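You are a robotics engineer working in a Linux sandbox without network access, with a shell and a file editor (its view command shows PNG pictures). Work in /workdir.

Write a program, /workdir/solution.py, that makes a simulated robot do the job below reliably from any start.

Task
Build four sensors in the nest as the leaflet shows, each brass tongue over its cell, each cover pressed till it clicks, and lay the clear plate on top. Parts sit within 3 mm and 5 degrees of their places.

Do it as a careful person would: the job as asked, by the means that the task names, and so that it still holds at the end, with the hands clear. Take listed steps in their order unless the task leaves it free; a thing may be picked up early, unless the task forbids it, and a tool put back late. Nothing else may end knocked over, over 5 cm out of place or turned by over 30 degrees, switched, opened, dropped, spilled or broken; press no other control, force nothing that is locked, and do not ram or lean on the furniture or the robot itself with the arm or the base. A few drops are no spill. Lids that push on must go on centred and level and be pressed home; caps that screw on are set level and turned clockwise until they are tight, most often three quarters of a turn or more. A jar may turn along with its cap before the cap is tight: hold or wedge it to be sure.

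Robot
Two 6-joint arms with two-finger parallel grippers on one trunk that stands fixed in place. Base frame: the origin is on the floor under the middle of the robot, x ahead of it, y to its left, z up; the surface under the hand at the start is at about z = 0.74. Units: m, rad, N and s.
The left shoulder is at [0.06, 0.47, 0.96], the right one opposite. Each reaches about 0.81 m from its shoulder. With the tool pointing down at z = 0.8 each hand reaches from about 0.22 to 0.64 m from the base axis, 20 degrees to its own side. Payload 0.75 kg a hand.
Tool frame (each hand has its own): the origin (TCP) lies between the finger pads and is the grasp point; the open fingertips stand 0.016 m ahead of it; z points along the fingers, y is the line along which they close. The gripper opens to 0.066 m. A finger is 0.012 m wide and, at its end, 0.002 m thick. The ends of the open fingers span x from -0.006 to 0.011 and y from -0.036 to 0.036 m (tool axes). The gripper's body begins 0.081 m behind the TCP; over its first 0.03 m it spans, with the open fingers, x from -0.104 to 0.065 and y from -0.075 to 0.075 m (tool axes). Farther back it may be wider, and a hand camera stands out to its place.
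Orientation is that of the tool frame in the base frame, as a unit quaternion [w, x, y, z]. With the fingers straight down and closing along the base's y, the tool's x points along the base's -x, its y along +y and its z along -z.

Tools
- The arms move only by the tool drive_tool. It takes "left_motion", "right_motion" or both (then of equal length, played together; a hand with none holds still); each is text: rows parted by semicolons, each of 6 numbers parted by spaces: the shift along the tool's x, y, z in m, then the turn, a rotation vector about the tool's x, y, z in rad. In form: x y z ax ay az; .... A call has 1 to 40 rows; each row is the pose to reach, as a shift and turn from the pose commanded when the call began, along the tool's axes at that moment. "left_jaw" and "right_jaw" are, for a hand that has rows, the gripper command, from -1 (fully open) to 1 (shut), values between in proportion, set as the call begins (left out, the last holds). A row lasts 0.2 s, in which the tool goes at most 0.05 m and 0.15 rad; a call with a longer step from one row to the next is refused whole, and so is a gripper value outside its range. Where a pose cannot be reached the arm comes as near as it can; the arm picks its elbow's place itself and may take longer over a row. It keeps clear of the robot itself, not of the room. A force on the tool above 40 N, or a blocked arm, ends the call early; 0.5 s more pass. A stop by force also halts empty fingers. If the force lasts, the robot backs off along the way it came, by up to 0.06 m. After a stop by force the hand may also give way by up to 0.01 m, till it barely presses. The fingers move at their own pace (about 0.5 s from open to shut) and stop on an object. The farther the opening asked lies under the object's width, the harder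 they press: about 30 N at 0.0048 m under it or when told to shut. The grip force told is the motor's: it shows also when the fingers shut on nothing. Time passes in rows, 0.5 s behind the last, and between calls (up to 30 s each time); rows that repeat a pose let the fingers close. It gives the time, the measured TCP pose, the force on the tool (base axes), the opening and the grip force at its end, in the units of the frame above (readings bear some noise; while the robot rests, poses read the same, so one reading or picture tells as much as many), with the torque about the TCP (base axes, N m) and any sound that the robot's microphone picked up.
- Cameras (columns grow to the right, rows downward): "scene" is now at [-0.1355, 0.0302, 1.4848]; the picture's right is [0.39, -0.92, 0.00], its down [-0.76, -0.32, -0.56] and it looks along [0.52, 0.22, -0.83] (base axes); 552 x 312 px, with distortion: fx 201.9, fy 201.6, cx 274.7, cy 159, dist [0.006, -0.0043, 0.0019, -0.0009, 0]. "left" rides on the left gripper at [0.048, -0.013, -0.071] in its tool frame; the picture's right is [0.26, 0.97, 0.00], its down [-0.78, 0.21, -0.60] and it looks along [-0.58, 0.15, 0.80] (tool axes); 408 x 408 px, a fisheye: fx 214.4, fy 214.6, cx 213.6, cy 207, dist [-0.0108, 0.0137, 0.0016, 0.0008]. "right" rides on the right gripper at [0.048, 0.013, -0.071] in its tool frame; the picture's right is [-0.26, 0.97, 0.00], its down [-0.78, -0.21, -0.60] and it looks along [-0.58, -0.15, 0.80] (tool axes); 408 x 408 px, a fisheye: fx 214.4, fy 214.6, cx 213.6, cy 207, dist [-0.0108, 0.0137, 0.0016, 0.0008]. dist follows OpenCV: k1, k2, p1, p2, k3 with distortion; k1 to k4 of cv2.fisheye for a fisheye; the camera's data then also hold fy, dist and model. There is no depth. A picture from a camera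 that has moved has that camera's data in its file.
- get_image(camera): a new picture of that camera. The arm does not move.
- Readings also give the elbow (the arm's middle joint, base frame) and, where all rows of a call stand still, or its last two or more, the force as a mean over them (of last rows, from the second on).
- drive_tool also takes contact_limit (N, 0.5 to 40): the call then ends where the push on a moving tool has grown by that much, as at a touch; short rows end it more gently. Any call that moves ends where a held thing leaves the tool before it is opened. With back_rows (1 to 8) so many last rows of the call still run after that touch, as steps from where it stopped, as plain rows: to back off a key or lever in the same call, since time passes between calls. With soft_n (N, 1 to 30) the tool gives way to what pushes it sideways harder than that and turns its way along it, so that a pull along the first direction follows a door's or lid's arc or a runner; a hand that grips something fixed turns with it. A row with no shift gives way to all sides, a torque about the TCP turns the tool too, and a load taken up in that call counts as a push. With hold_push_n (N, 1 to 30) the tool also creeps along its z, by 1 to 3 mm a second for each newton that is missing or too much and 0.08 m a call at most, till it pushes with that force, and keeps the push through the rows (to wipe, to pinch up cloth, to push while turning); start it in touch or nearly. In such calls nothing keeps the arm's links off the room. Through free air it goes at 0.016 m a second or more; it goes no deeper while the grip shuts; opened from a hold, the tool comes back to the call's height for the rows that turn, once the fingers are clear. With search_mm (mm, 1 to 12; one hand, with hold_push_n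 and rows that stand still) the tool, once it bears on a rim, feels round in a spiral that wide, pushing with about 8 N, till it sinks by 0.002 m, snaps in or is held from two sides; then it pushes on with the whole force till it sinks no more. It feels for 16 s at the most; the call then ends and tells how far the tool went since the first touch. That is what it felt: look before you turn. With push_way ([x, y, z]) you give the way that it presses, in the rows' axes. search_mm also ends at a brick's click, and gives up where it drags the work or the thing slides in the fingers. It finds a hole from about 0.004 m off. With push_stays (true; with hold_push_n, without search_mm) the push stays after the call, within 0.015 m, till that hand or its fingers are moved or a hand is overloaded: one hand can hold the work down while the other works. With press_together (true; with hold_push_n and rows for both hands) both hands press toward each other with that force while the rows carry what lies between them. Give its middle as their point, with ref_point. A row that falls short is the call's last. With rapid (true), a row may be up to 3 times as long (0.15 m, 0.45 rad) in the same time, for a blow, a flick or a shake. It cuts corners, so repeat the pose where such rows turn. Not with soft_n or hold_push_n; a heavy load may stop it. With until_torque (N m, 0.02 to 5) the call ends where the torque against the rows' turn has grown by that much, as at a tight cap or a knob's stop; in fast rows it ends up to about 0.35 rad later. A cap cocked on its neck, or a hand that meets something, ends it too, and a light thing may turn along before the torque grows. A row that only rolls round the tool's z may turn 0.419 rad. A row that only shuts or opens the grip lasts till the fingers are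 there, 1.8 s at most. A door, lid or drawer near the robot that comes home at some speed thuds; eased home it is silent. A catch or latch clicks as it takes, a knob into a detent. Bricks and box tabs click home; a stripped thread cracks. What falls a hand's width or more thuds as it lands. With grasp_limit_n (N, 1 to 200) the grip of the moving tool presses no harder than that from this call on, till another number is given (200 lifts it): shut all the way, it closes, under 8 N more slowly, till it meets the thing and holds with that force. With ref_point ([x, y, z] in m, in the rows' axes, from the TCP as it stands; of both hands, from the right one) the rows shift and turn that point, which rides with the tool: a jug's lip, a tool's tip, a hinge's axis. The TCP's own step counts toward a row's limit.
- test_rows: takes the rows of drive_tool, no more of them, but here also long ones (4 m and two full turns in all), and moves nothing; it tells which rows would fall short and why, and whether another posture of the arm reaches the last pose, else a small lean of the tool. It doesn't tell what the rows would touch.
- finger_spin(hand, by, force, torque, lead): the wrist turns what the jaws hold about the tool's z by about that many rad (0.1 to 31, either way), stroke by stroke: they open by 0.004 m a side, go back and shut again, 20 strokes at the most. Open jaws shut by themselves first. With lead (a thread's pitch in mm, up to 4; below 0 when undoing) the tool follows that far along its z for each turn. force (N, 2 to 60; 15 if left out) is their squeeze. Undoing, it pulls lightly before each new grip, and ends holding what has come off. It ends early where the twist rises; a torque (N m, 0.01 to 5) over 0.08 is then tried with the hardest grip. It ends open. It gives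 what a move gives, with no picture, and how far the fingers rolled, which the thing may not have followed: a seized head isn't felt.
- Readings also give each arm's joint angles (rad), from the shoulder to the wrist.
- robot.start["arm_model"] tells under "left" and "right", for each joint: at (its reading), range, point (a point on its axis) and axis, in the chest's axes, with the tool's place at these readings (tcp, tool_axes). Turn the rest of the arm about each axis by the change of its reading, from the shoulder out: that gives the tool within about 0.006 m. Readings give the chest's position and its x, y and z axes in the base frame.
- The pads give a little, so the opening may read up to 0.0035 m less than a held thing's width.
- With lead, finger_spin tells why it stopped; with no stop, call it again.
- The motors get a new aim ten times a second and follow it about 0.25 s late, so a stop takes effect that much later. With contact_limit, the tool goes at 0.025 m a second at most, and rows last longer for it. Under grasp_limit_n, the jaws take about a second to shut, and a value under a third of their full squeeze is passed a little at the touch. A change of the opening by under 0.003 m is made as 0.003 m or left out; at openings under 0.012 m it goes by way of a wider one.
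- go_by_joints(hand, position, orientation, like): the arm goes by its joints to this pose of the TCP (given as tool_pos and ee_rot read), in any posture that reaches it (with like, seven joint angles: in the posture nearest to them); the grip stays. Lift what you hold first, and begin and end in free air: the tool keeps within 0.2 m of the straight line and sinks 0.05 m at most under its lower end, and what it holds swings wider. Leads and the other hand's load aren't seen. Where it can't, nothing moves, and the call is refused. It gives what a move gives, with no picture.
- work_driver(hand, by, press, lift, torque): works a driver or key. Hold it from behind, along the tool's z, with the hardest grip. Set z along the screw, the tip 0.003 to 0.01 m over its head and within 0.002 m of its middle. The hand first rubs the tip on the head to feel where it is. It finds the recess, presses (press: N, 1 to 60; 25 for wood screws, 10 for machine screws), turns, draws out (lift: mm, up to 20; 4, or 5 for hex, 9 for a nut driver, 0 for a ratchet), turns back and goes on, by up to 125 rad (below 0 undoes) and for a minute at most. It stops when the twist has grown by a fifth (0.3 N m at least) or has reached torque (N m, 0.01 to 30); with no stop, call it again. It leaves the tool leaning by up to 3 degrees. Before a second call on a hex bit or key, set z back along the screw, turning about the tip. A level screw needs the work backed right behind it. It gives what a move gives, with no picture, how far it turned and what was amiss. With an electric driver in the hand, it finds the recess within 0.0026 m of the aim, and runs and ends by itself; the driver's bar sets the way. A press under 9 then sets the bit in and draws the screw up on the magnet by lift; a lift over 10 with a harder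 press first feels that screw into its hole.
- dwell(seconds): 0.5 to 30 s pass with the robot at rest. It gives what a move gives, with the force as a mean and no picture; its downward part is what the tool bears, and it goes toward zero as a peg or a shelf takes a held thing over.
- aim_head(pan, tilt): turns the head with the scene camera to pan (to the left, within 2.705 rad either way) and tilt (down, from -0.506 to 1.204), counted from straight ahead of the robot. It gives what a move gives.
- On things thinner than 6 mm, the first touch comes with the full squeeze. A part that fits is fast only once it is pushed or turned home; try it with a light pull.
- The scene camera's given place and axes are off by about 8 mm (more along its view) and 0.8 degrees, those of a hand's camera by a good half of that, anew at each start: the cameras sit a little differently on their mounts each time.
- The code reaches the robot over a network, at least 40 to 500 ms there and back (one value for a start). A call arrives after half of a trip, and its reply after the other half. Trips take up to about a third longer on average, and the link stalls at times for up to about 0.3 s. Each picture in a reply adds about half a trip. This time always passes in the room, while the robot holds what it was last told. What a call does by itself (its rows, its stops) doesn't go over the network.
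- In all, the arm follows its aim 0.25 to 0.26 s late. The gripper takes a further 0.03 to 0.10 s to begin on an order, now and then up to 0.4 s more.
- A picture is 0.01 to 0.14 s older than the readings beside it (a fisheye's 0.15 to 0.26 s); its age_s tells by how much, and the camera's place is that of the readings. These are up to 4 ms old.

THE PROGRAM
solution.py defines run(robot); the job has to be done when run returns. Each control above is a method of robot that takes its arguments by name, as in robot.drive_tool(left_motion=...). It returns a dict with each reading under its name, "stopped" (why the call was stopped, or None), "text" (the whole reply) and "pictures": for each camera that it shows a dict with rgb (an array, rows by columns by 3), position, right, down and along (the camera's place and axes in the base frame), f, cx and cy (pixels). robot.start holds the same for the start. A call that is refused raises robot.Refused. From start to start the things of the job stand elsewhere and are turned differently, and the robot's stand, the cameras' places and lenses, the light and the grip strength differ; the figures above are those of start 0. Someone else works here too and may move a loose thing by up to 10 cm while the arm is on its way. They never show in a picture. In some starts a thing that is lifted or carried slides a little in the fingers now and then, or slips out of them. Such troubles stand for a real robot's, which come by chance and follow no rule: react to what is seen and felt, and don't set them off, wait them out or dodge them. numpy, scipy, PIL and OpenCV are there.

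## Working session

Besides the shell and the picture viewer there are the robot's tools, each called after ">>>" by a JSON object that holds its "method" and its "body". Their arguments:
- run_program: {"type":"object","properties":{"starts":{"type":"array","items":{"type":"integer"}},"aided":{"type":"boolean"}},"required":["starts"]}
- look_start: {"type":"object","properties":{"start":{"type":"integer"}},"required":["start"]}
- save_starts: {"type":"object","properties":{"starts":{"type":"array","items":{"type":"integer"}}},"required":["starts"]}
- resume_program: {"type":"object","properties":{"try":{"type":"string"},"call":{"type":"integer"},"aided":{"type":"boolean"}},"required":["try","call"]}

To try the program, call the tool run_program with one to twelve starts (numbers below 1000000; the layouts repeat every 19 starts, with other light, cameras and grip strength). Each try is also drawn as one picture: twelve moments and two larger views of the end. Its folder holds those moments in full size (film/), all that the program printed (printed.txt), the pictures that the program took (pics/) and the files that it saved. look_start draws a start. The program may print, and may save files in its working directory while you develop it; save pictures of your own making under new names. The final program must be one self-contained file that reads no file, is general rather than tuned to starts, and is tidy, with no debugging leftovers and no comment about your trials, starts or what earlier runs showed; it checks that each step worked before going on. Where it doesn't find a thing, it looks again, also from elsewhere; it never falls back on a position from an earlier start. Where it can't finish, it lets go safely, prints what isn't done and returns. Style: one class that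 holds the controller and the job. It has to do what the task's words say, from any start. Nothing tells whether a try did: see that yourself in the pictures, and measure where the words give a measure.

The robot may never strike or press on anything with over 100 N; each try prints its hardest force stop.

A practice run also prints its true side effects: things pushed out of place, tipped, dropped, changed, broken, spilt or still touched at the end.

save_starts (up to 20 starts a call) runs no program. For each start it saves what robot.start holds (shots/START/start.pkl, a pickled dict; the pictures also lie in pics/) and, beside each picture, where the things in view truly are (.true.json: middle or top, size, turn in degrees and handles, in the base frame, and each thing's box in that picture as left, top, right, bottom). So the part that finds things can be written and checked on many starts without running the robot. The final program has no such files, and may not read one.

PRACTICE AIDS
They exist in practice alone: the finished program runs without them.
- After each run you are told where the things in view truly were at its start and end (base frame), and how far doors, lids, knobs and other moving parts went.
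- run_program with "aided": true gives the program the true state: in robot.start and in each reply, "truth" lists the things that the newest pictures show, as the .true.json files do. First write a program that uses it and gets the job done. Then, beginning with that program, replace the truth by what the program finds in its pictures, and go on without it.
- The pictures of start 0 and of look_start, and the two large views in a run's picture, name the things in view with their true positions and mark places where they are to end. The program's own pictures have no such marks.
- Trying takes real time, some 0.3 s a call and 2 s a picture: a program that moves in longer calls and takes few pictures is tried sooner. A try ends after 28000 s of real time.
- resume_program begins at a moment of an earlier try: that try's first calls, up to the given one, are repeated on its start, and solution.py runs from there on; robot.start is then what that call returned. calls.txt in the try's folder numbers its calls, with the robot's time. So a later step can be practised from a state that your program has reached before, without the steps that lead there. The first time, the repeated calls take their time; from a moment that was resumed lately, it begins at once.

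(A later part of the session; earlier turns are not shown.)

```bash
cd /workdir; ls; ls dev src; wc -l src/*.py solution.py; cat dev/x_drop.py
```

```text
dev
pics
runs
shots
solution.py
src
start0
tmp
dev:
base.py
build.py
bun.py
core.py
downs.py
drift.py
ed.py
hooks.py
laid.py
lint.py
mdl.py
mont.py
mv.py
reach.py
resume.py
rp.py
see.py
t1.py
t2.py
t3.py
t4.py
t5.py
t6.py
t7.py
t8.py
t9.py
tfind.py
tnest.py
tplan.py
tseek.py
tshove.py
twhy.py
v1.py
v10.py
v11.py
v12.py
v13.py
v14.py
v15.py
v16.py
v17.py
v18.py
v19.py
v2.py
v20.py
v21.py
v22.py
v23.py
v24.py
v25.py
v26.py
v27.py
v28.py
v3.py
v4.py
v5.py
v6.py
v7.py
v8.py
v9.py
vis0.py
vis1.py
wrap.py
x_descent.py
x_descent2.py
x_drop.py
x_probe.py
x_resume.py
x_views.py

src:
a_geom.py
b_shape.py
c_vis.py
d_find.py
e_plan.py
f_ctl.py
g_job.py
   146 src/a_geom.py
   170 src/b_shape.py
   203 src/c_vis.py
   186 src/d_find.py
   212 src/e_plan.py
   313 src/f_ctl.py
   651 src/g_job.py
  1991 solution.py
  3872 total
    ODDS = dict(shell=.65, cell=.15, module=.3, cover=.3, plate=.2)
    def pick(s, plan):
        if not hasattr(s, 'rng'): s.rng = np.random.default_rng(int(abs(s.arms[0].offset[0]) * 1e7)); s.drops = 0
        s.fuse = None; super().pick(plan)
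        if s.drops < 8 and s.rng.random() < s.ODDS[plan.part.kind]: s.fuse = int(s.rng.integers(3, 26))
    def send(s, arm, aims, gap=None):
        if getattr(s, 'fuse', None) and arm.held is not None:
            if s.fuse < len(aims):
                k, s.fuse = s.fuse, None; s.drops += 1
                super().send(arm, aims[:k], gap); part = arm.held; s.fell = (s.tool(arm) @ part.grip)[:3, 3]
                s.log('DROP', part.kind, s.fell * 1e3, 'nest', apply(inverse(s.nest.T), s.fell) * 1e3)
                super().send(arm, (aims[k:] + aims[-1:])[:2], s.gap(arm) + 4.5 * MM); super().send(arm, [joints_for(arm, arm.command)] * 3, 0.0)
                arm.command, arm.goal, arm.adrift = s.read_pose(arm), s.joints(arm), True
                raise Mishap('dropped')
            s.fuse = max(s.fuse - len(aims), 1)
        return super().send(arm, aims, gap)
    def seek(s, kind, point):
        known = [apply(T, SHAPES[kind].at).mean(0) for T in [p.T for p in s.loose if p.kind == kind] + [s.seat(kind, k) for k, x in enumerate(s.sensors) if kind in x]]
        n = len(s.robot.tape); super().seek(kind, point)
        L = [r['truth'] for _, _, r in s.robot.tape[n:] if r.get('truth')]
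        for t in (L[-1] if L else []):
            if kind in t['name'] and all(norm((p - t['centre'])[:2]) > .022 for p in known): s.log('  truth', kind, np.array(t['centre']) * 1e3, 'tilt %d foot %.0f' % (t['tilt'], t['foot_top_z'][0] * 1e3))
```

```bash
cd /workdir; cp -r src tmp/src_025; cat src/f_ctl.py
```

```text
# ---------------------------------------------------------------- the controller and the job

STEPS = ([("shell", (0, 1, 2, 3))] + [(kind, pockets) for pockets in ((0,), (1, 2, 3)) for kind in ("cell", "module", "cover")]
         + [("plate", (0,))])
RELAY_COST = 4.0
PADS = TIP + np.array([[0, -0.02, 0], [0, 0.02, 0]])
PRESSES = (8, 14, 18, 21, 24, 27, 30, 33, 36)
MOST_SETBACKS, MOST_SURVEYS, MOST_MOVES, MOST_LANDINGS, MOST_PULLS, MOST_SHOVES = 40, 6, 12, 12, 6, 8
MOST_LAG, LEEWAY, HANDY = 6 * MM, 37 * MM, 2.0
NEST_SURE = 0.3
TURNABOUT = np.array([0.002, 0.001, 0.001, 0.004, 0.004, 0.004])


class Mishap(Exception):
    """A step went wrong in a way that can be made good."""


class CannotFinish(Exception):
    """The job can't be carried on."""


class SensorBuilder:
    """Drives both arms, keeps track of the things on the bench and does the job."""

    def __init__(self, robot):
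        self.robot, self.reading = robot, robot.start
        self.arms = [self.new_arm("left", -1), self.new_arm("right", 1)]
        self.nest, self.mat_height, self.far_edge = None, MAT_HEIGHT, 0.68
        self.loose, self.sensors = [], [{} for _ in POCKETS]
        self.missing, self.attempts, self.surveys, self.pulls, self.shoves = [], [], 0, 0, 0
        self.nest_lost = self.snapped = False
        self.mat = self.taken = self.nest_home = None
        self.posts = np.zeros(MAP.shape[:2], bool)

    def new_arm(self, name, side):
        arm = Record(name=name, side=side, shoulder=np.array([0.06, -0.47 * side, 0.96]), offset=np.zeros(6),
                     command=None, goal=None, way=np.zeros(6), adrift=False, held=None, parked=True)
        picture = self.reading["pictures"][name]
        axes = Rotation.from_matrix(np.c_[picture["right"], picture["down"], picture["along"]]).as_matrix()
        arm.mount = inverse(self.read_pose(arm)) @ pose(picture["position"], axes)
        return arm

    # ------------------------------------------------------------ moving

    def read_pose(self, arm):
        w, x, y, z = self.reading[arm.name + "_ee_rot"]
        return pose(self.reading[arm.name + "_tool_pos"], Rotation.from_quat([x, y, z, w]).as_matrix())

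    def gap(self, arm):
        return self.reading[arm.name + "_finger_gap"]

    def joints(self, arm):
        return joints_for(arm, self.read_pose(arm)) + arm.offset

    def tool(self, arm):
        return tool_pose(arm, self.joints(arm))

    def anchor(self, arm, T):
        """Goes to a pose given outright, so that the pose from which rows count is known."""
        x, y, z, w = Rotation.from_matrix(T[:3, :3]).as_quat()
        self.reading = self.robot.go_by_joints(
            hand=arm.name, position=T[:3, 3].tolist(), orientation=[float(w), float(x), float(y), float(z)],
            like=np.insert(joints_for(arm, T), 2, 0).tolist())
        arm.command, arm.goal, arm.adrift = T, self.joints(arm), False

    def regain(self, arm):
        """Backs off upward after a stop and anchors the arm anew."""
        self.lift(arm, 0.06, 0.01)
        try:
            self.anchor(arm, arm.command)
        except self.robot.Refused:
            self.lift(arm, 0.06, 0.01)
            self.anchor(arm, PARKED[arm.name])

    def send(self, arm, aims, gap=None):
        """Plays joint aims as rows."""
        rows, last = [], arm.command
        for aim in aims:
            start = joints_for(arm, last)
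            step = change(last, tool_pose(arm, aim))
            count = int(max(norm(step[:3]) / 0.04, np.abs(aim - start).sum() / 0.2, norm(step[3:]) / 0.125)) + 1
            rows += [tool_pose(arm, start + (aim - start) * (k + 1) / count) for k in range(count)]
            last = rows[-1]
        for first in range(0, len(rows), 40):
            batch = rows[first:first + 40]
            order = {arm.name + "_motion": "; ".join(" ".join(f"{v:.6f}" for v in change(arm.command, T)) for T in batch)}
            if gap is not None:
                order[arm.name + "_jaw"] = float(np.clip(1 - 2 * gap / WIDEST, -1, 1))
            self.reading = self.robot.drive_tool(**order)
            arm.command = batch[-1]
            self.snapped |= "snap" in (self.reading.get("heard") or "")
            if trouble := self.reading["stopped"] or next((key for key in self.reading if "out of reach" in key), None):
                arm.command, arm.goal, arm.adrift = self.read_pose(arm), self.joints(arm), True
                raise Mishap(trouble.split(";")[0])

    def follow(self, arm, path, gap=None):
        """Follows joint angles, leading each joint by as much as its load and friction hold it back."""
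        aims = []
        for q in path:
            arm.way, arm.goal = np.clip(arm.way + (q - arm.goal) / TURNABOUT, -1, 1), q
            sag, friction = droop(arm, q)
            aims.append(within_reach(q - arm.offset - sag + friction * arm.way))
        self.send(arm, aims + aims[-1:], gap)

    def glide(self, arm, T, step=8 * MM, gap=None):
        """Moves the tool in a straight line to a pose."""
        start = tool_pose(arm, arm.goal)
        way = change(start, T)
        count = int(max(norm(way[:3]) / step, norm(way[3:]) / 0.08)) + 1
        self.follow(arm, [joints_for(arm, changed(start, way * (k + 1) / count)) for k in range(count)], gap)

    def lift(self, arm, height, step=4 * MM, gap=None):
        self.glide(arm, drawn_in(arm, raised(tool_pose(arm, arm.goal), height)), step, gap)

    def set_gap(self, arm, gap):
        self.send(arm, [joints_for(arm, arm.command)] * 4, gap)

    @staticmethod
    def way_down(arm, drop, points, shifts, axes, step):
        """Poses that lower the tool while the wrist alone, which sticks least, shifts these points of it sideways."""
        rows = np.vstack([axes.T[:2] @ jacobian(arm, arm.goal, point)[:3, 3:] for point in points])
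        wrist = np.linalg.solve(rows.T @ rows + np.eye(3) * 1e-4, rows.T @ shifts[:, :2].ravel())
        start = tool_pose(arm, arm.goal + np.r_[0, 0, 0, wrist])
        drop += (apply(start, points) - apply(tool_pose(arm, arm.goal), points)).mean(0) @ axes[:, 2]
        return [pose(-axes[:, 2] * depth) @ start for depth in np.linspace(0, drop, int(abs(drop) / step) + 2)[1:]]

    def home_in(self, arm, T, points, gains=(1.0, 0.7, 0.5, 0.5, 0.5, 0.5)):
        """Comes down onto a pose in ever shorter steps, which average out the tremor; false if it is held up."""
        axes = approach_axes(T)
        for k, gain in enumerate(gains):
            miss = (apply(self.tool(arm), points) - apply(T, points)) @ axes
            above = miss[:, 2].mean()
            if k >= 2 and abs(above) < 1.2 * MM and norm(miss[:, :2]).max() < 1.0 * MM:
                break
            if (apply(self.tool(arm), points) - apply(tool_pose(arm, arm.goal), points)).mean(0) @ axes[:, 2] > MOST_LAG:
                return False
            drop = min(0.55 * above + 1 * MM, above) * (abs(above) > 1.2 * MM)
            self.follow(arm, [joints_for(arm, S) for S in self.way_down(arm, drop, points, -gain * miss, axes, 1.5 * MM)])
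        return True

    def land(self, arm, T, points):
        """Comes down the last bit, slanting inward, since an arm that bears on something slides outward."""
        miss = apply(self.tool(arm), points) - apply(T, points)
        path = self.way_down(arm, min(miss[:, 2].mean() + 1 * MM, 10 * MM), points, -0.3 * miss, np.eye(3), 0.7 * MM)
        inward = unit((arm.shoulder - T[:3, 3]) * (1, 1, 0))
        slants = [0.28 * max(4 * MM - S[2, 3] + path[-1][2, 3], 0) for S in path]
        self.follow(arm, [joints_for(arm, pose(inward * slant) @ S) for slant, S in zip(slants, path)])

    def aloft(self, arm, T):
        """The pose, raised over all that stands on the bench and kept off the leaflet behind it."""
        points = OPEN_GRIPPER.at if arm.held is None else np.vstack(
            [OPEN_GRIPPER.at, apply(arm.held.grip, SHAPES[arm.held.kind].at)])
        points = apply(T, points)
        rise = max(self.mat_height + NEST_HEIGHT + PIN_HEIGHT + 0.018 - points[:, 2].min(), 0)
        back = max((points[:, 0] - 0.4 * (points[:, 2] + rise - self.mat_height)).max() - self.far_edge, 0)
        return drawn_in(arm, pose((-back, 0, rise)) @ T)

    def travel(self, arm, T, gap=None):
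        """Goes up, across and down to a pose, with the other arm out of the way."""
        for other in self.arms:
            if other is not arm and not other.parked:
                self.park(other)
        arm.parked = False
        here, there = tool_pose(arm, arm.goal), self.aloft(arm, T)
        start, end = joints_for(arm, self.aloft(arm, here)), joints_for(arm, there)
        if norm(tool_pose(arm, start)[:3, 3] - here[:3, 3]) > 4 * MM:
            self.glide(arm, tool_pose(arm, start), step=0.02)
        count = int(np.abs(end - start).max() / 0.1) + 1
        across = [tool_pose(arm, start + (end - start) * (k + 1) / count) for k in range(count)]
        self.follow(arm, [joints_for(arm, self.aloft(arm, S)) for S in across], gap)
        if norm(self.tool(arm)[:3, 3] - there[:3, 3]) > 9 * MM:
            self.anchor(arm, arm.command)
        if norm(there[:3, 3] - T[:3, 3]) > 1 * MM:
            self.glide(arm, T, step=0.015)

    def park(self, arm):
        arm.parked = True
        self.travel(arm, PARKED[arm.name])
        arm.parked = True

    # ------------------------------------------------------------ looking

    def look(self, arm):
        view = make_view(self.robot.get_image(camera=arm.name)["pictures"][arm.name])
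        view.arm, view.q, view.gap = arm, self.joints(arm) - arm.offset, self.gap(arm)
        return self.placed(view)

    @staticmethod
    def placed(view):
        """Gives a view its camera's pose and its gripper's mask, by the arm's present calibration."""
        arm = view.arm
        view.T = arm.mount
        view.between = view.lit & ~silhouette(view, BODY_IN_VIEW.solids, 3)
        view.free = view.between & ~silhouette(view, finger_shape(view.gap).solids, 3)
        view.T, view.blurred = tool_pose(arm, view.q + arm.offset) @ arm.mount, {}
        return view

    def viewpoint(self, arm, point, distance, twist, lean=0.0):
        """A tool pose well above the bench from which the camera sees the point clear of the fingers."""
        outward = np.arctan2(*(point - arm.shoulder)[1::-1])
        for tilt in np.arange(lean, 1.0, 0.05):
            aimed = flat(*point, outward) @ about(1, -tilt) @ about(2, twist) @ about(1, 0.15) @ DOWN
            for away in np.arange(distance, 0.4, 0.01):
                T = aimed @ pose(-arm.mount[:3, 3] - away * CLEAR_SIGHT)
                if apply(T, OPEN_GRIPPER.at)[:, 2].min() > self.mat_height + 0.1:
                    break
            if reachable(arm, T, 0.012):
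                return T
        return None

    def look_at(self, arm, point, stations):
        """Pictures of a point from those stations (distance, twist, lean) that the arm can reach."""
        for station in stations:
            if (T := self.viewpoint(arm, point, *station)) is not None:
                self.travel(arm, self.aloft(arm, T), WIDEST if arm.held is None else None)
                yield self.look(arm)

    def nearest_arm(self, point):
        return min(self.arms, key=lambda arm: norm(point - arm.shoulder) + 0.03 * arm.parked)

    def survey(self, arm):
        """Pictures of this arm's half of the bench; each new survey is taken from other places."""
        views, aside = [], (0, 1, -1)[self.surveys % 3]
        for x, y, twist, lean in SURVEY:
            point = np.array([x - 0.02 * aside, -arm.side * (y + 0.05 * aside), self.mat_height])
            outward = np.arctan2(*(point - arm.shoulder)[1::-1])
            views += self.look_at(arm, point, [(0.225, arm.side * (twist + 0.4 * aside) - outward, lean)])
        return views

    # ------------------------------------------------------------ calibrating

    def calibrate_mount(self, arm, views):
        """Finds where the camera sits on the gripper from the fingers' outlines."""
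        plain = [Record(**{**vars(view), "T": arm.mount, "free": view.lit, "blurred": {}}) for view in views]
        fingers, cov = finger_shape(views[0].gap), spread(6 * MM, 6 * MM, 0.006, 0.006)
        shifts = grid((12 * MM, 1.5 * MM), (12 * MM, 1.5 * MM), (9 * MM, 3 * MM))
        found = best_of(fit(plain, fingers, T, cov, (5, 4, 3, 2, 2), np.eye(4))
                        for view in plain[:3] for T in search(view, fingers, [np.eye(4)], shifts, keep=2))
        arm.mount = arm.seen_mount = inverse(found.T) @ arm.mount
        arm.mount_cov = found.cov * len(views) + spread(0.1 * MM, 0.1 * MM, 0.001, 0.001)
        return found.score

    def spot_nest(self, view, cov):
        """Finds the nest anywhere in a view, starting from pairs of its red arrows."""
        height = self.mat_height + NEST_HEIGHT
        arrows, guesses = red_marks(view, height), []
        known = [apply(pocket, ARROW_MIDDLE) for pocket in POCKETS]
        for k, a in enumerate(arrows):
            for b in arrows[:k]:
                for c, d in ((0, 1), (1, 0), (0, 2), (2, 0), (0, 3), (1, 2)):
                    if abs(norm(b - a) / norm(known[d] - known[c]) - 1) < 0.16:
                        yaw = np.arctan2(*(b - a)[1::-1]) - np.arctan2(*(known[d] - known[c])[1::-1])
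                        guesses.append(flat(*(a + b) / 2, yaw) @ pose(-(known[c] + known[d]) / 2))
        guesses.sort(key=lambda T: -sum(min(norm(apply(T, known) - a)) < 0.02 for a in arrows))
        return best_of(fit([view], SHAPES["nest"], T, cov, (14, 10, 8, 6, 4, 3, 2, 2)) for T in guesses[:6])

    def calibrate_joints(self, sightings):
        """Finds the joints' offsets, the cameras' mounts and the nest's pose that best explain the sightings."""
        first = levelled(self.nest.T)

        def unpack(x):
            for k, arm in enumerate(self.arms):
                arm.offset = x[12 * k:12 * k + 6]
                arm.mount = inverse(changed(np.eye(4), x[12 * k + 6:12 * k + 12])) @ arm.seen_mount
            self.nest.T = first @ flat(*x[24:])

        def misfit(x):
            unpack(x)
            terms = [[(self.nest.T[2, 3] - NEST_HEIGHT - MAT_HEIGHT) / 0.01]]
            for k, arm in enumerate(self.arms):
                terms += [arm.offset / 0.04, whiten(arm.mount_cov) @ x[12 * k + 6:12 * k + 12]]
            for view, seen, weight in sightings:
                camera = tool_pose(view.arm, view.q + view.arm.offset) @ view.arm.mount
                terms.append(weight @ change(camera @ seen, self.nest.T))
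            return np.concatenate(terms)

        result = least_squares(misfit, np.zeros(28), loss="soft_l1", f_scale=2.0, x_scale=0.01)
        unpack(result.x)
        self.mat_height = self.nest.T[2, 3] - NEST_HEIGHT
        return np.sqrt(np.mean(result.fun[25:] ** 2))

    def sight_nest(self, views):
        """The views that show the nest well, each with the nest's pose in its camera's axes and a weight."""
        sightings = []
        for view in views:
            found = self.spot_nest(self.placed(view), spread(0.03, 0.02, 0.08, 0.15))
            if found.score > 0.33 and found.amount > 150:
                weight = whiten(4 * found.cov + spread(0.6 * MM, 0.6 * MM, 0.003, 0.003))
                self.nest = self.nest or Record(T=found.T)
                sightings.append((view, inverse(view.T) @ nearest_half_turn(found.T, self.nest.T), weight))
        return sightings

    def get_bearings(self):
        """Surveys the bench, finds the nest and calibrates both arms on it; gives the pictures taken."""
        for arm in self.arms:
            self.anchor(arm, PARKED[arm.name])
        while self.surveys < 3:
            views, self.nest, fingers_seen = [], None, True
            for arm in self.arms:
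                own = self.survey(arm)
                fingers_seen &= self.calibrate_mount(arm, own) > 0.35
                views += own
            self.surveys += 1
            sightings = self.sight_nest(views)
            if sightings and fingers_seen:
                near = [view for arm in self.arms[::-1] for view in self.look_at(arm, self.nest.T[:3, 3], CALIBRATION_VIEWS)]
                sightings += self.sight_nest(near)
                fewest = min(sum(view.arm is arm for view, _, _ in sightings) for arm in self.arms)
                if fewest >= 3 and self.calibrate_joints(sightings) < 1.8:
                    return [self.placed(view) for view in views + near]
        raise CannotFinish("the nest was not found")
```

```bash
cd /workdir; sed -n 1,330p src/g_job.py
```

```text
    # ------------------------------------------------------------ knowing where things are

    def assembly(self):
        """The nest with all that sits in it, in its own axes."""
        pieces = [SHAPES["nest"]]
        for sensor in self.sensors:
            for kind in sensor:
                if kind in ("shell", "cover") or kind != "plate" and "cover" not in sensor:
                    pieces.append(moved(SHAPES[kind], sensor[kind] if kind == "shell" else sensor["shell"] @ sensor[kind]))
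        return joined(pieces)

    def seat(self, kind, pocket):
        """The pose that a part has when it is home."""
        if kind == "plate":
            return self.nest.T @ SEATS[kind].T
        return self.nest.T @ (POCKETS[pocket] if kind == "shell" else self.sensors[pocket]["shell"] @ SEATS[kind].T)

    def obstacles(self, but=None):
        return joined([moved(self.assembly(), self.nest.T)]
                      + [moved(SHAPES[part.kind], part.T) for part in self.loose if part is not but])

    def open_ground(self):
        """The map's cells on and round the mat that no known thing covers."""
        near = (map_distance(self.mat) < 0.1) & (np.abs(MAP[..., 0] - self.far_edge + 0.19) < 0.195)
        return near & (map_distance(map_outline(self.obstacles().solids)) > 4 * MM)

    def count(self, kind):
        """How many parts of a kind have no known place."""
        known = sum(kind in sensor for sensor in self.sensors) + sum(part.kind == kind for part in self.loose)
        return KINDS[kind].count - known

    def ground(self, points):
        """The height of the table, the mat or a cell's post under these points."""
        cells = map_cell(points)
        return self.mat_height - MAT_THICKNESS * ~self.mat[cells] + KINDS["cell"].rest * self.posts[cells]

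    def vacate(self, part):
        """Notes that the mat under a part will be bare, but for the posts, once the part is gone."""
        self.taken &= map_distance(map_outline(moved_solids(SHAPES[part.kind].solids, part.T))) > 12 * MM
        self.taken |= self.posts

    def note_loose(self, kind, T):
        self.loose.append(Record(kind=kind, T=T, moves=0, misfit=False))

    def forget(self, part):
        self.loose = [other for other in self.loose if other is not part]

    def discover(self, views, kind):
        """Looks for the missing parts of a kind on the open ground that these views show."""
        if not self.count(kind):
            return
        traits, fits = KINDS[kind], []
        from_edge = map_distance(self.mat) + map_distance(~self.mat)
        for place in blobs(views, kind, self.mat_height, self.open_ground()):
            fits.append(identify(views, kind, place, self.mat_height, LEVEL))
            may_lean = self.attempts or fits[-1].score < traits.sure or from_edge[map_cell(place)] < traits.blob[2] * MM
            if may_lean and len(fits) < 20:
                fits.append(identify(views, kind, place, self.mat_height, TILTS))
                fits[-1].score -= 0.03
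        for found in sorted(fits, key=lambda result: -result.score):
            if self.count(kind) and found.score > 0.8 * traits.sure and self.open_ground()[map_cell(found.T[:3, 3])]:
                self.note_loose(kind, found.T)

    def discover_on_nest(self, views, kind, point, radius):
        """Looks for a missing part that has fallen on or against the nest near a point."""
        if not self.count(kind):
            return
        traits, ground = KINDS[kind], self.nest.T[2, 3] + 8 * MM - KINDS[kind].rest
        near = map_distance(map_outline(moved(self.assembly(), self.nest.T).solids)) < 0.02
        places = ring(point[:2] + grid(*[(radius, 1.8 * traits.reach)] * 2), ground + traits.blob[0] * MM)
        places = sorted(places[near[map_cell(places)]], key=lambda place: norm(place - point))
        known = [self.seat(kind, pocket) for pocket, sensor in enumerate(self.sensors) if kind in sensor]
        known += [part.T for part in self.loose if part.kind == kind]
        if kind == "cover":
            known += [self.seat("shell", pocket) for pocket in range(len(POCKETS))]
        for tilts in (LEVEL, TILTS):
            fits = [identify(views, kind, place, ground, tilts) for place in places[:None if tilts is LEVEL else 12]]
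            found = best_of(found for found in fits if found.score and all(norm(found.T[:3, 3] - T[:3, 3]) > 5 * MM for T in known))
            if found.score > traits.sure * 0.8:
                self.note_loose(kind, found.T)
                return

    def take_stock(self, views):
        """Maps the mat and finds the parts on it."""
        shares = colour_map(views, self.mat_height)
        if self.mat is None:
            self.mat = mat_outline(shares)
            self.far_edge = MAP[self.mat][:, 0].max() + 0.015
        self.taken = cv2.morphologyEx((shares[..., MAT] < 0.5).astype(np.uint8), cv2.MORPH_OPEN, np.ones((2, 2), np.uint8)) > 0
        for kind in KINDS:
            self.discover(views, kind)
        for part in self.loose:
            if part.kind == "cell" and part.T[2, 3] > self.mat_height + 4 * MM and not self.attempts:
                self.posts |= norm(MAP - part.T[:2, 3]) < POST_RADIUS

    def tries_at(self, point):
        return [attempt for attempt in self.attempts if norm((attempt.place - point)[:2]) < 0.012]

    def seek(self, kind, point):
        """Looks from all round for a part that went missing near a point."""
        if len(self.tries_at(point)) % 4 == 3:
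            return self.seek_everywhere()
        point = np.r_[point[:2], self.mat_height]
        views = list(self.look_at(self.nearest_arm(point), point, ALL_ROUND))
        if not self.open_ground()[map_cell(point)]:
            self.discover_on_nest(views, kind, point, 0.05)
        self.discover(views, kind)
        return self.discover_on_nest(views, kind, point, 0.05)

    def seek_everywhere(self):
        """Surveys the whole bench anew, and then the nest."""
        if self.surveys >= MOST_SURVEYS:
            raise CannotFinish("a part can't be found or can't be brought to its place")
        views = [view for arm in self.arms for view in self.survey(arm)]
        self.surveys += 1
        self.loose = [part for part in self.loose if part.T[2, 3] > self.nest.T[2, 3] - 2 * MM]
        self.take_stock(views)
        if any(self.count(kind) for kind in KINDS):
            middle = self.nest.T[:3, 3]
            views += self.look_at(self.nearest_arm(middle), middle, ALL_ROUND)
            for kind in KINDS:
                self.discover_on_nest(views, kind, middle, 0.14)

    def seek_nest(self):
        """Finds the nest again after it was moved."""
        shape, point = self.assembly(), self.nest.T[:3, 3]
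        turns = [levelled(self.nest.T) @ about(2, yaw * DEG) for yaw in range(-40, 41, 4)]
        shifts, cov = grid((0.12, 6 * MM), (0.12, 6 * MM), (0, 1)), spread(0.01, 3 * MM, 0.01, 0.05)
        for view in self.look_at(self.nearest_arm(point), point, ALL_ROUND):
            others = self.held_solids(view)
            found = best_of(fit([view], shape, T, cov, (10, 8, 6, 4, 3, 2, 2), others=others)
                            for T in search(view, shape, turns, shifts, 3.0, 8, others))
            if found.score > NEST_SURE:
                self.nest.T, self.nest_lost = found.T, False
                return
        raise CannotFinish("the nest was not found again")

    def relocate(self, views, part, radius):
        """Fits a loose part near where it was last seen."""
        shape, others, fits = SHAPES[part.kind], self.obstacles(but=part).solids, []
        shifts = grid((radius, 2 * MM), (radius, 2 * MM), (2 * MM, 2 * MM))
        heights = [part.T[2, 3]] + [self.mat_height, self.mat_height - MAT_THICKNESS] * (slope_of(part.T) > 0.09).item()
        level = [(flat(*part.T[:2, 3], z, yaw_of(part.T)), 0.008, 0.12 if part.kind == "cell" else 0.04) for z in heights]
        for expected, tilt, bonus in level + [(part.T, 0.12, 0)]:
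            turns = [expected @ about(2, turn) for turn in ((0,) if part.kind == "cell" else (-0.06, 0, 0.06))]
            for T in search(views[-1], shape, turns, shifts, others=others):
                found = fit(views, shape, T, spread(radius, 3 * MM, tilt, 0.1), (5, 4, 3, 2, 2), expected, others, 0.5 * MM)
                fits.append((judged(found, views, part.kind, 0.6).score + bonus, found))
        _, found = max(fits, key=lambda pair: pair[0])
        if found.score < KINDS[part.kind].sure * max(0.85 - 0.1 * len(self.tries_at(part.T[:3, 3])), 0.5):
            self.lose(part, part.T[:3, 3], f"a {part.kind} is not where it was")
        part.T = found.T
        return found

    def lose(self, part, point, why):
        self.forget(part)
        self.missing.append((part.kind, point))
        raise Mishap(why)

    def track_nest(self, view, radius):
        """Measures the nest's pose anew, as this arm in this posture finds it."""
        shape, others = self.assembly(), self.held_solids(view)
        cov = spread(radius, radius / 2, radius * 2, radius * 3)
        starts = search(view, shape, [self.nest.T], grid((radius, radius / 4), (radius, radius / 4), (0, 1)), 2.0, 2, others)
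        found = best_of(fit([view], shape, T, cov, (7, 5, 3, 2, 2), self.nest.T, others) for T in starts)
        if found.score < NEST_SURE * 0.8:
            self.nest_lost = True
            raise Mishap("the nest is not where it was")
        self.nest.T = found.T
        return found

    def track_shell(self, view, pocket, doubt):
        """Measures how a shell sits within the play of its pocket."""
        sensor, around = self.sensors[pocket], self.obstacles().solids
        T = self.nest.T @ sensor["shell"]
        others = around + self.held_solids(view)
        found = fit([view], SHAPES["shell"], T, spread(doubt, 0.2 * MM, 0.002, doubt * 20), (3, 2, 2), others=others)
        if found.score > 0.25:
            within = inverse(self.nest.T) @ found.T
            sensor["shell"] = flat(*within[:2, 3], 0, yaw_of(within))
        return found

    @staticmethod
    def held_solids(view):
        held = view.arm.held
        if held is None or held.kind == "plate":
            return []
        return moved_solids(SHAPES[held.kind].solids, view.T @ inverse(view.arm.mount) @ held.grip)

    def holds(self, arm):
        """Whether the fingers stand as far apart as the held part should keep them."""
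        return abs(self.gap(arm) - arm.held.width + 1.5 * MM) < (0.42 * arm.held.width if arm.held.rough else 3.5 * MM)

    def track_held(self, view):
        """Measures how the part sits in the fingers; it may have slid since the last look."""
        arm, part = view.arm, view.arm.held
        tool, shape = view.T @ inverse(arm.mount), SHAPES[part.kind]
        swivel = 0.1 if part.rough else 0.02 if part.kind == "plate" else 0.008
        roll, pitch, swing = dict(module=(0.08, 0.05, 0.3), cell=(0.03, 0.015, 0)).get(part.kind, (0.02, 0.05, 0.3))
        cov = slide_spread(part.grip, (1.5 * MM, 0.3 * MM, 1.5 * MM, max(roll, swivel), pitch, swivel))
        between = Record(**{**vars(view), "free": view.between, "blurred": {}})
        fingers = moved_solids(finger_shape(round(view.gap + 1.3 * MM, 3)).solids, tool)
        found = fit([between], shape, tool @ part.grip, cov, (5, 4, 3, 2, 2), others=fingers)
        pitched = [tool @ pose(TIP) @ about(1, angle) @ pose(-TIP) @ part.grip for angle in grid((swing, 0.06))[:, 0]]
        slides = grid((9 * MM, 1.5 * MM), (0, 1), (6 * MM, 2 * MM)) @ tool[:3, :3].T
        slid = best_of(fit([between], shape, T, cov, (4, 3, 2, 2), others=fingers)
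                       for T in search(between, shape, pitched, slides, 1.0, others=fingers))
        found = slid if slid.score > found.score + 0.05 else found
        if found.score < 0.18 or not self.holds(arm):
            raise Mishap(f"the {part.kind} does not sit well in the fingers")
        part.grip = inverse(tool) @ found.T
        return found

    # ------------------------------------------------------------ planning

    def has_room(self, T, gap, obstacles):
        """Whether the open gripper keeps clear of the bench, the leaflet and the obstacles."""
        points, body = apply(T, finger_shape(round(gap, 3)).at), apply(T, GRIPPER_BODY.at)
        if (points[:, 2] - self.ground(points)).min() < -3 * MM or (body[:, 2] - self.ground(body)).min() < 10 * MM:
            return False
        return (body[:, 0] - 0.4 * (body[:, 2] - self.mat_height)).max() < self.far_edge and keeps_clear(T, gap, obstacles)

    def options(self, kind, T, rough):
        """All grips of a part at this pose that an arm can reach, the easiest first."""
        grips = [grip for grip in GRIPS[kind] if rough or not grip.rough]
        tools = T @ np.array([grip.T for grip in grips])
        found = [Record(arm=arm, grip=grip, T=tool, cost=cost) for arm in self.arms
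                 for grip, tool, cost in zip(grips, tools, strain(arm, tools)) if cost < np.inf]
        return sorted(found, key=lambda option: option.cost + option.grip.cost)

    def roomy(self, options, kind, T, but, opening):
        """Those of these grips on a part that leave the gripper room."""
        obstacles = joined([self.obstacles(but), moved(SHAPES[kind], T)])
        return (option for option in options if self.has_room(option.T, option.grip.width + opening, obstacles))

    def wariness(self, part, arm, T):
        """The cost of taking a part in a way that has been tried on it at this place before."""
        return sum(0.3 + 0.9 * (attempt.arm is arm and norm(change(attempt.T, T)[3:]) < 0.15)
                   for attempt in self.tries_at(part.T[:3, 3]))

    def plan_direct(self, part, pocket, endings, opening):
        """The easiest way to take a part with a grip that also serves at its seat."""
        plans = []
        for end in endings:
            sources = np.array(look_alikes(part.kind, part.T))
            for source, cost in zip(sources, strain(end.arm, sources @ end.grip.T) + end.cost + end.grip.cost):
                if cost < np.inf:
                    T = source @ end.grip.T
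                    plans.append(Record(part=part, pocket=pocket, arm=end.arm, grip=end.grip, source=source, T=T, relay=None,
                                        opening=opening, cost=cost + self.wariness(part, end.arm, T)))
        return list(islice(self.roomy(sorted(plans, key=lambda plan: plan.cost), part.kind, part.T, part, opening), 1))

    def free_places(self, kind):
        """The poses in which a part could be laid on the mat, and how far each keeps from other things."""
        shape = SHAPES[kind]
        room = map_distance(self.taken | ~self.mat | map_outline(self.obstacles().solids))
        spots = MAP[::5, ::5][room[::5, ::5] > 0.016]
        poses = np.array([flat(x, y, self.mat_height, yaw * DEG) for x, y in spots for yaw in range(0, 360, 20)]).reshape(-1, 4, 4)
        outline = np.c_[shape.at, np.ones(len(shape.at))][::max(1, len(shape.at) // 80)]
        margin = room[map_cell((poses @ outline.T).transpose(0, 2, 1))].min(1)
        return poses[margin > 7 * MM], margin[margin > 7 * MM]

    def plan_relay(self, part, pocket, endings, opening):
        """A way to lay a part down on the mat where a grip that serves at its seat can take it."""
        starts = assorted(list(self.roomy(self.options(part.kind, part.T, True), part.kind, part.T, part, opening)), 24)
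        poses, margin = self.free_places(part.kind)
        if not (starts and len(poses)):
            return []
        lay = np.array([strain(s.arm, poses @ s.grip.held) + s.cost + s.grip.cost + self.wariness(part, s.arm, s.T) for s in starts])
        turns = look_alikes(part.kind, np.eye(4))[::3 if part.kind == "cell" else 1]
        takes = [(end, turn) for end in assorted(endings, 48 // len(turns)) for turn in turns]
        take = np.array([strain(end.arm, poses @ turn @ end.grip.T) + end.cost + end.grip.cost for end, turn in takes])
        total = lay.min(0) + take.min(0) + 0.02 / margin
        for k in np.argsort(total)[:60]:
            start, (end, turn), T = starts[lay[:, k].argmin()], takes[take[:, k].argmin()], poses[k]
            both = [Record(T=T @ start.grip.held, grip=start.grip), Record(T=T @ turn @ end.grip.T, grip=end.grip)]
            if total[k] < np.inf and len(list(self.roomy(both, part.kind, T, part, OPEN_WIDE + 6 * MM))) == 2:
                return [Record(part=part, pocket=pocket, arm=start.arm, grip=start.grip, source=part.T, T=start.T,
                               relay=T, opening=opening, cost=total[k] + RELAY_COST + 2 * part.moves)]
        return []

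    def plan(self, kind, pockets):
        """The easiest move that brings a loose part of this kind to one of these pockets, or toward it."""
        parts, endings = [part for part in self.loose if part.kind == kind], {}
        parts = [part for part in parts if part.T[2, 3] > self.nest.T[2, 3] - 2 * MM] or parts
        for pocket in pockets:
            T = raised(self.seat(kind, pocket), min(SEATS[kind].entry * 0.6, 3 * MM))
            on_seat = next((part for part in parts if norm(part.T[:3, 3] - T[:3, 3]) < 0.04), None)
            endings[pocket] = list(self.roomy(self.options(kind, T, False), kind, T, on_seat, OPEN_NARROW))
        tasks = [(part, pocket, endings[pocket]) for pocket in pockets for part in parts if endings[pocket]]
        for opening in (OPEN_WIDE, OPEN_NARROW):
            plans = [plan for task in tasks for plan in self.plan_direct(*task, opening)]
            for task in tasks:
                if all(plan.cost > RELAY_COST + 3 and plan.relay is None for plan in plans):
                    plans += self.plan_relay(*task, opening)
            if plans:
                return min(plans, key=lambda plan: plan.cost)
        return None

    def shoving_pose(self, part, push):
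        """An arm and a pose from which its shut fingers can make this push, or None."""
        others, everything = self.obstacles(but=part), self.obstacles()
        for distance in np.arange(8, 21, 4) * MM:
            start = push.point + distance * push.out
            start[2] = max(self.ground(start), self.ground(start + push.way)) + 3 * MM
            way = push.way - (distance - 8 * MM) * push.out
            ways = sorted(((strain(arm, np.array([T, pose(way) @ T])).max() + cost, arm, T) for arm in self.arms
                           for T, cost in pressing_poses(arm, start)), key=lambda option: option[0])
            for cost, arm, T in ways[:12]:
                if (cost < 4 and start[0] < self.far_edge + 5 * MM and self.has_room(pose(-3 * MM * push.out) @ T, 0.0, everything)
                        and self.has_room(pose(way) @ T, 0.0, others)):
                    return Record(part=part, arm=arm, T=T, way=way, after=push.after)
        return None

    def plan_shove(self, part):
        """The push that best brings a part which no grip can take to where one can, or None."""
        self.vacate(part)
        room = map_distance(self.taken & self.mat | map_outline(self.obstacles(but=part).solids))
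        rated = []
        for push in shoves(part.kind, part.T):
            outline = apply(push.after, SHAPES[part.kind].at)
            if room[map_cell(outline)].min() > 4 * MM and outline[:, 0].max() < self.far_edge:
                grips = self.roomy(self.options(part.kind, push.after, True)[:40], part.kind, push.after, part, OPEN_WIDE)
                afar = min(norm(push.after[:3, 3] - arm.shoulder) for arm in self.arms)
                rated.append((50 * afar - len(list(islice(grips, 8))) + 8 * self.ground(outline).std() / MAT_THICKNESS, push))
        rated.sort(key=lambda pair: pair[0])
        return next(filter(None, (self.shoving_pose(part, push) for _, push in rated)), None)

    # ------------------------------------------------------------ handling parts
```

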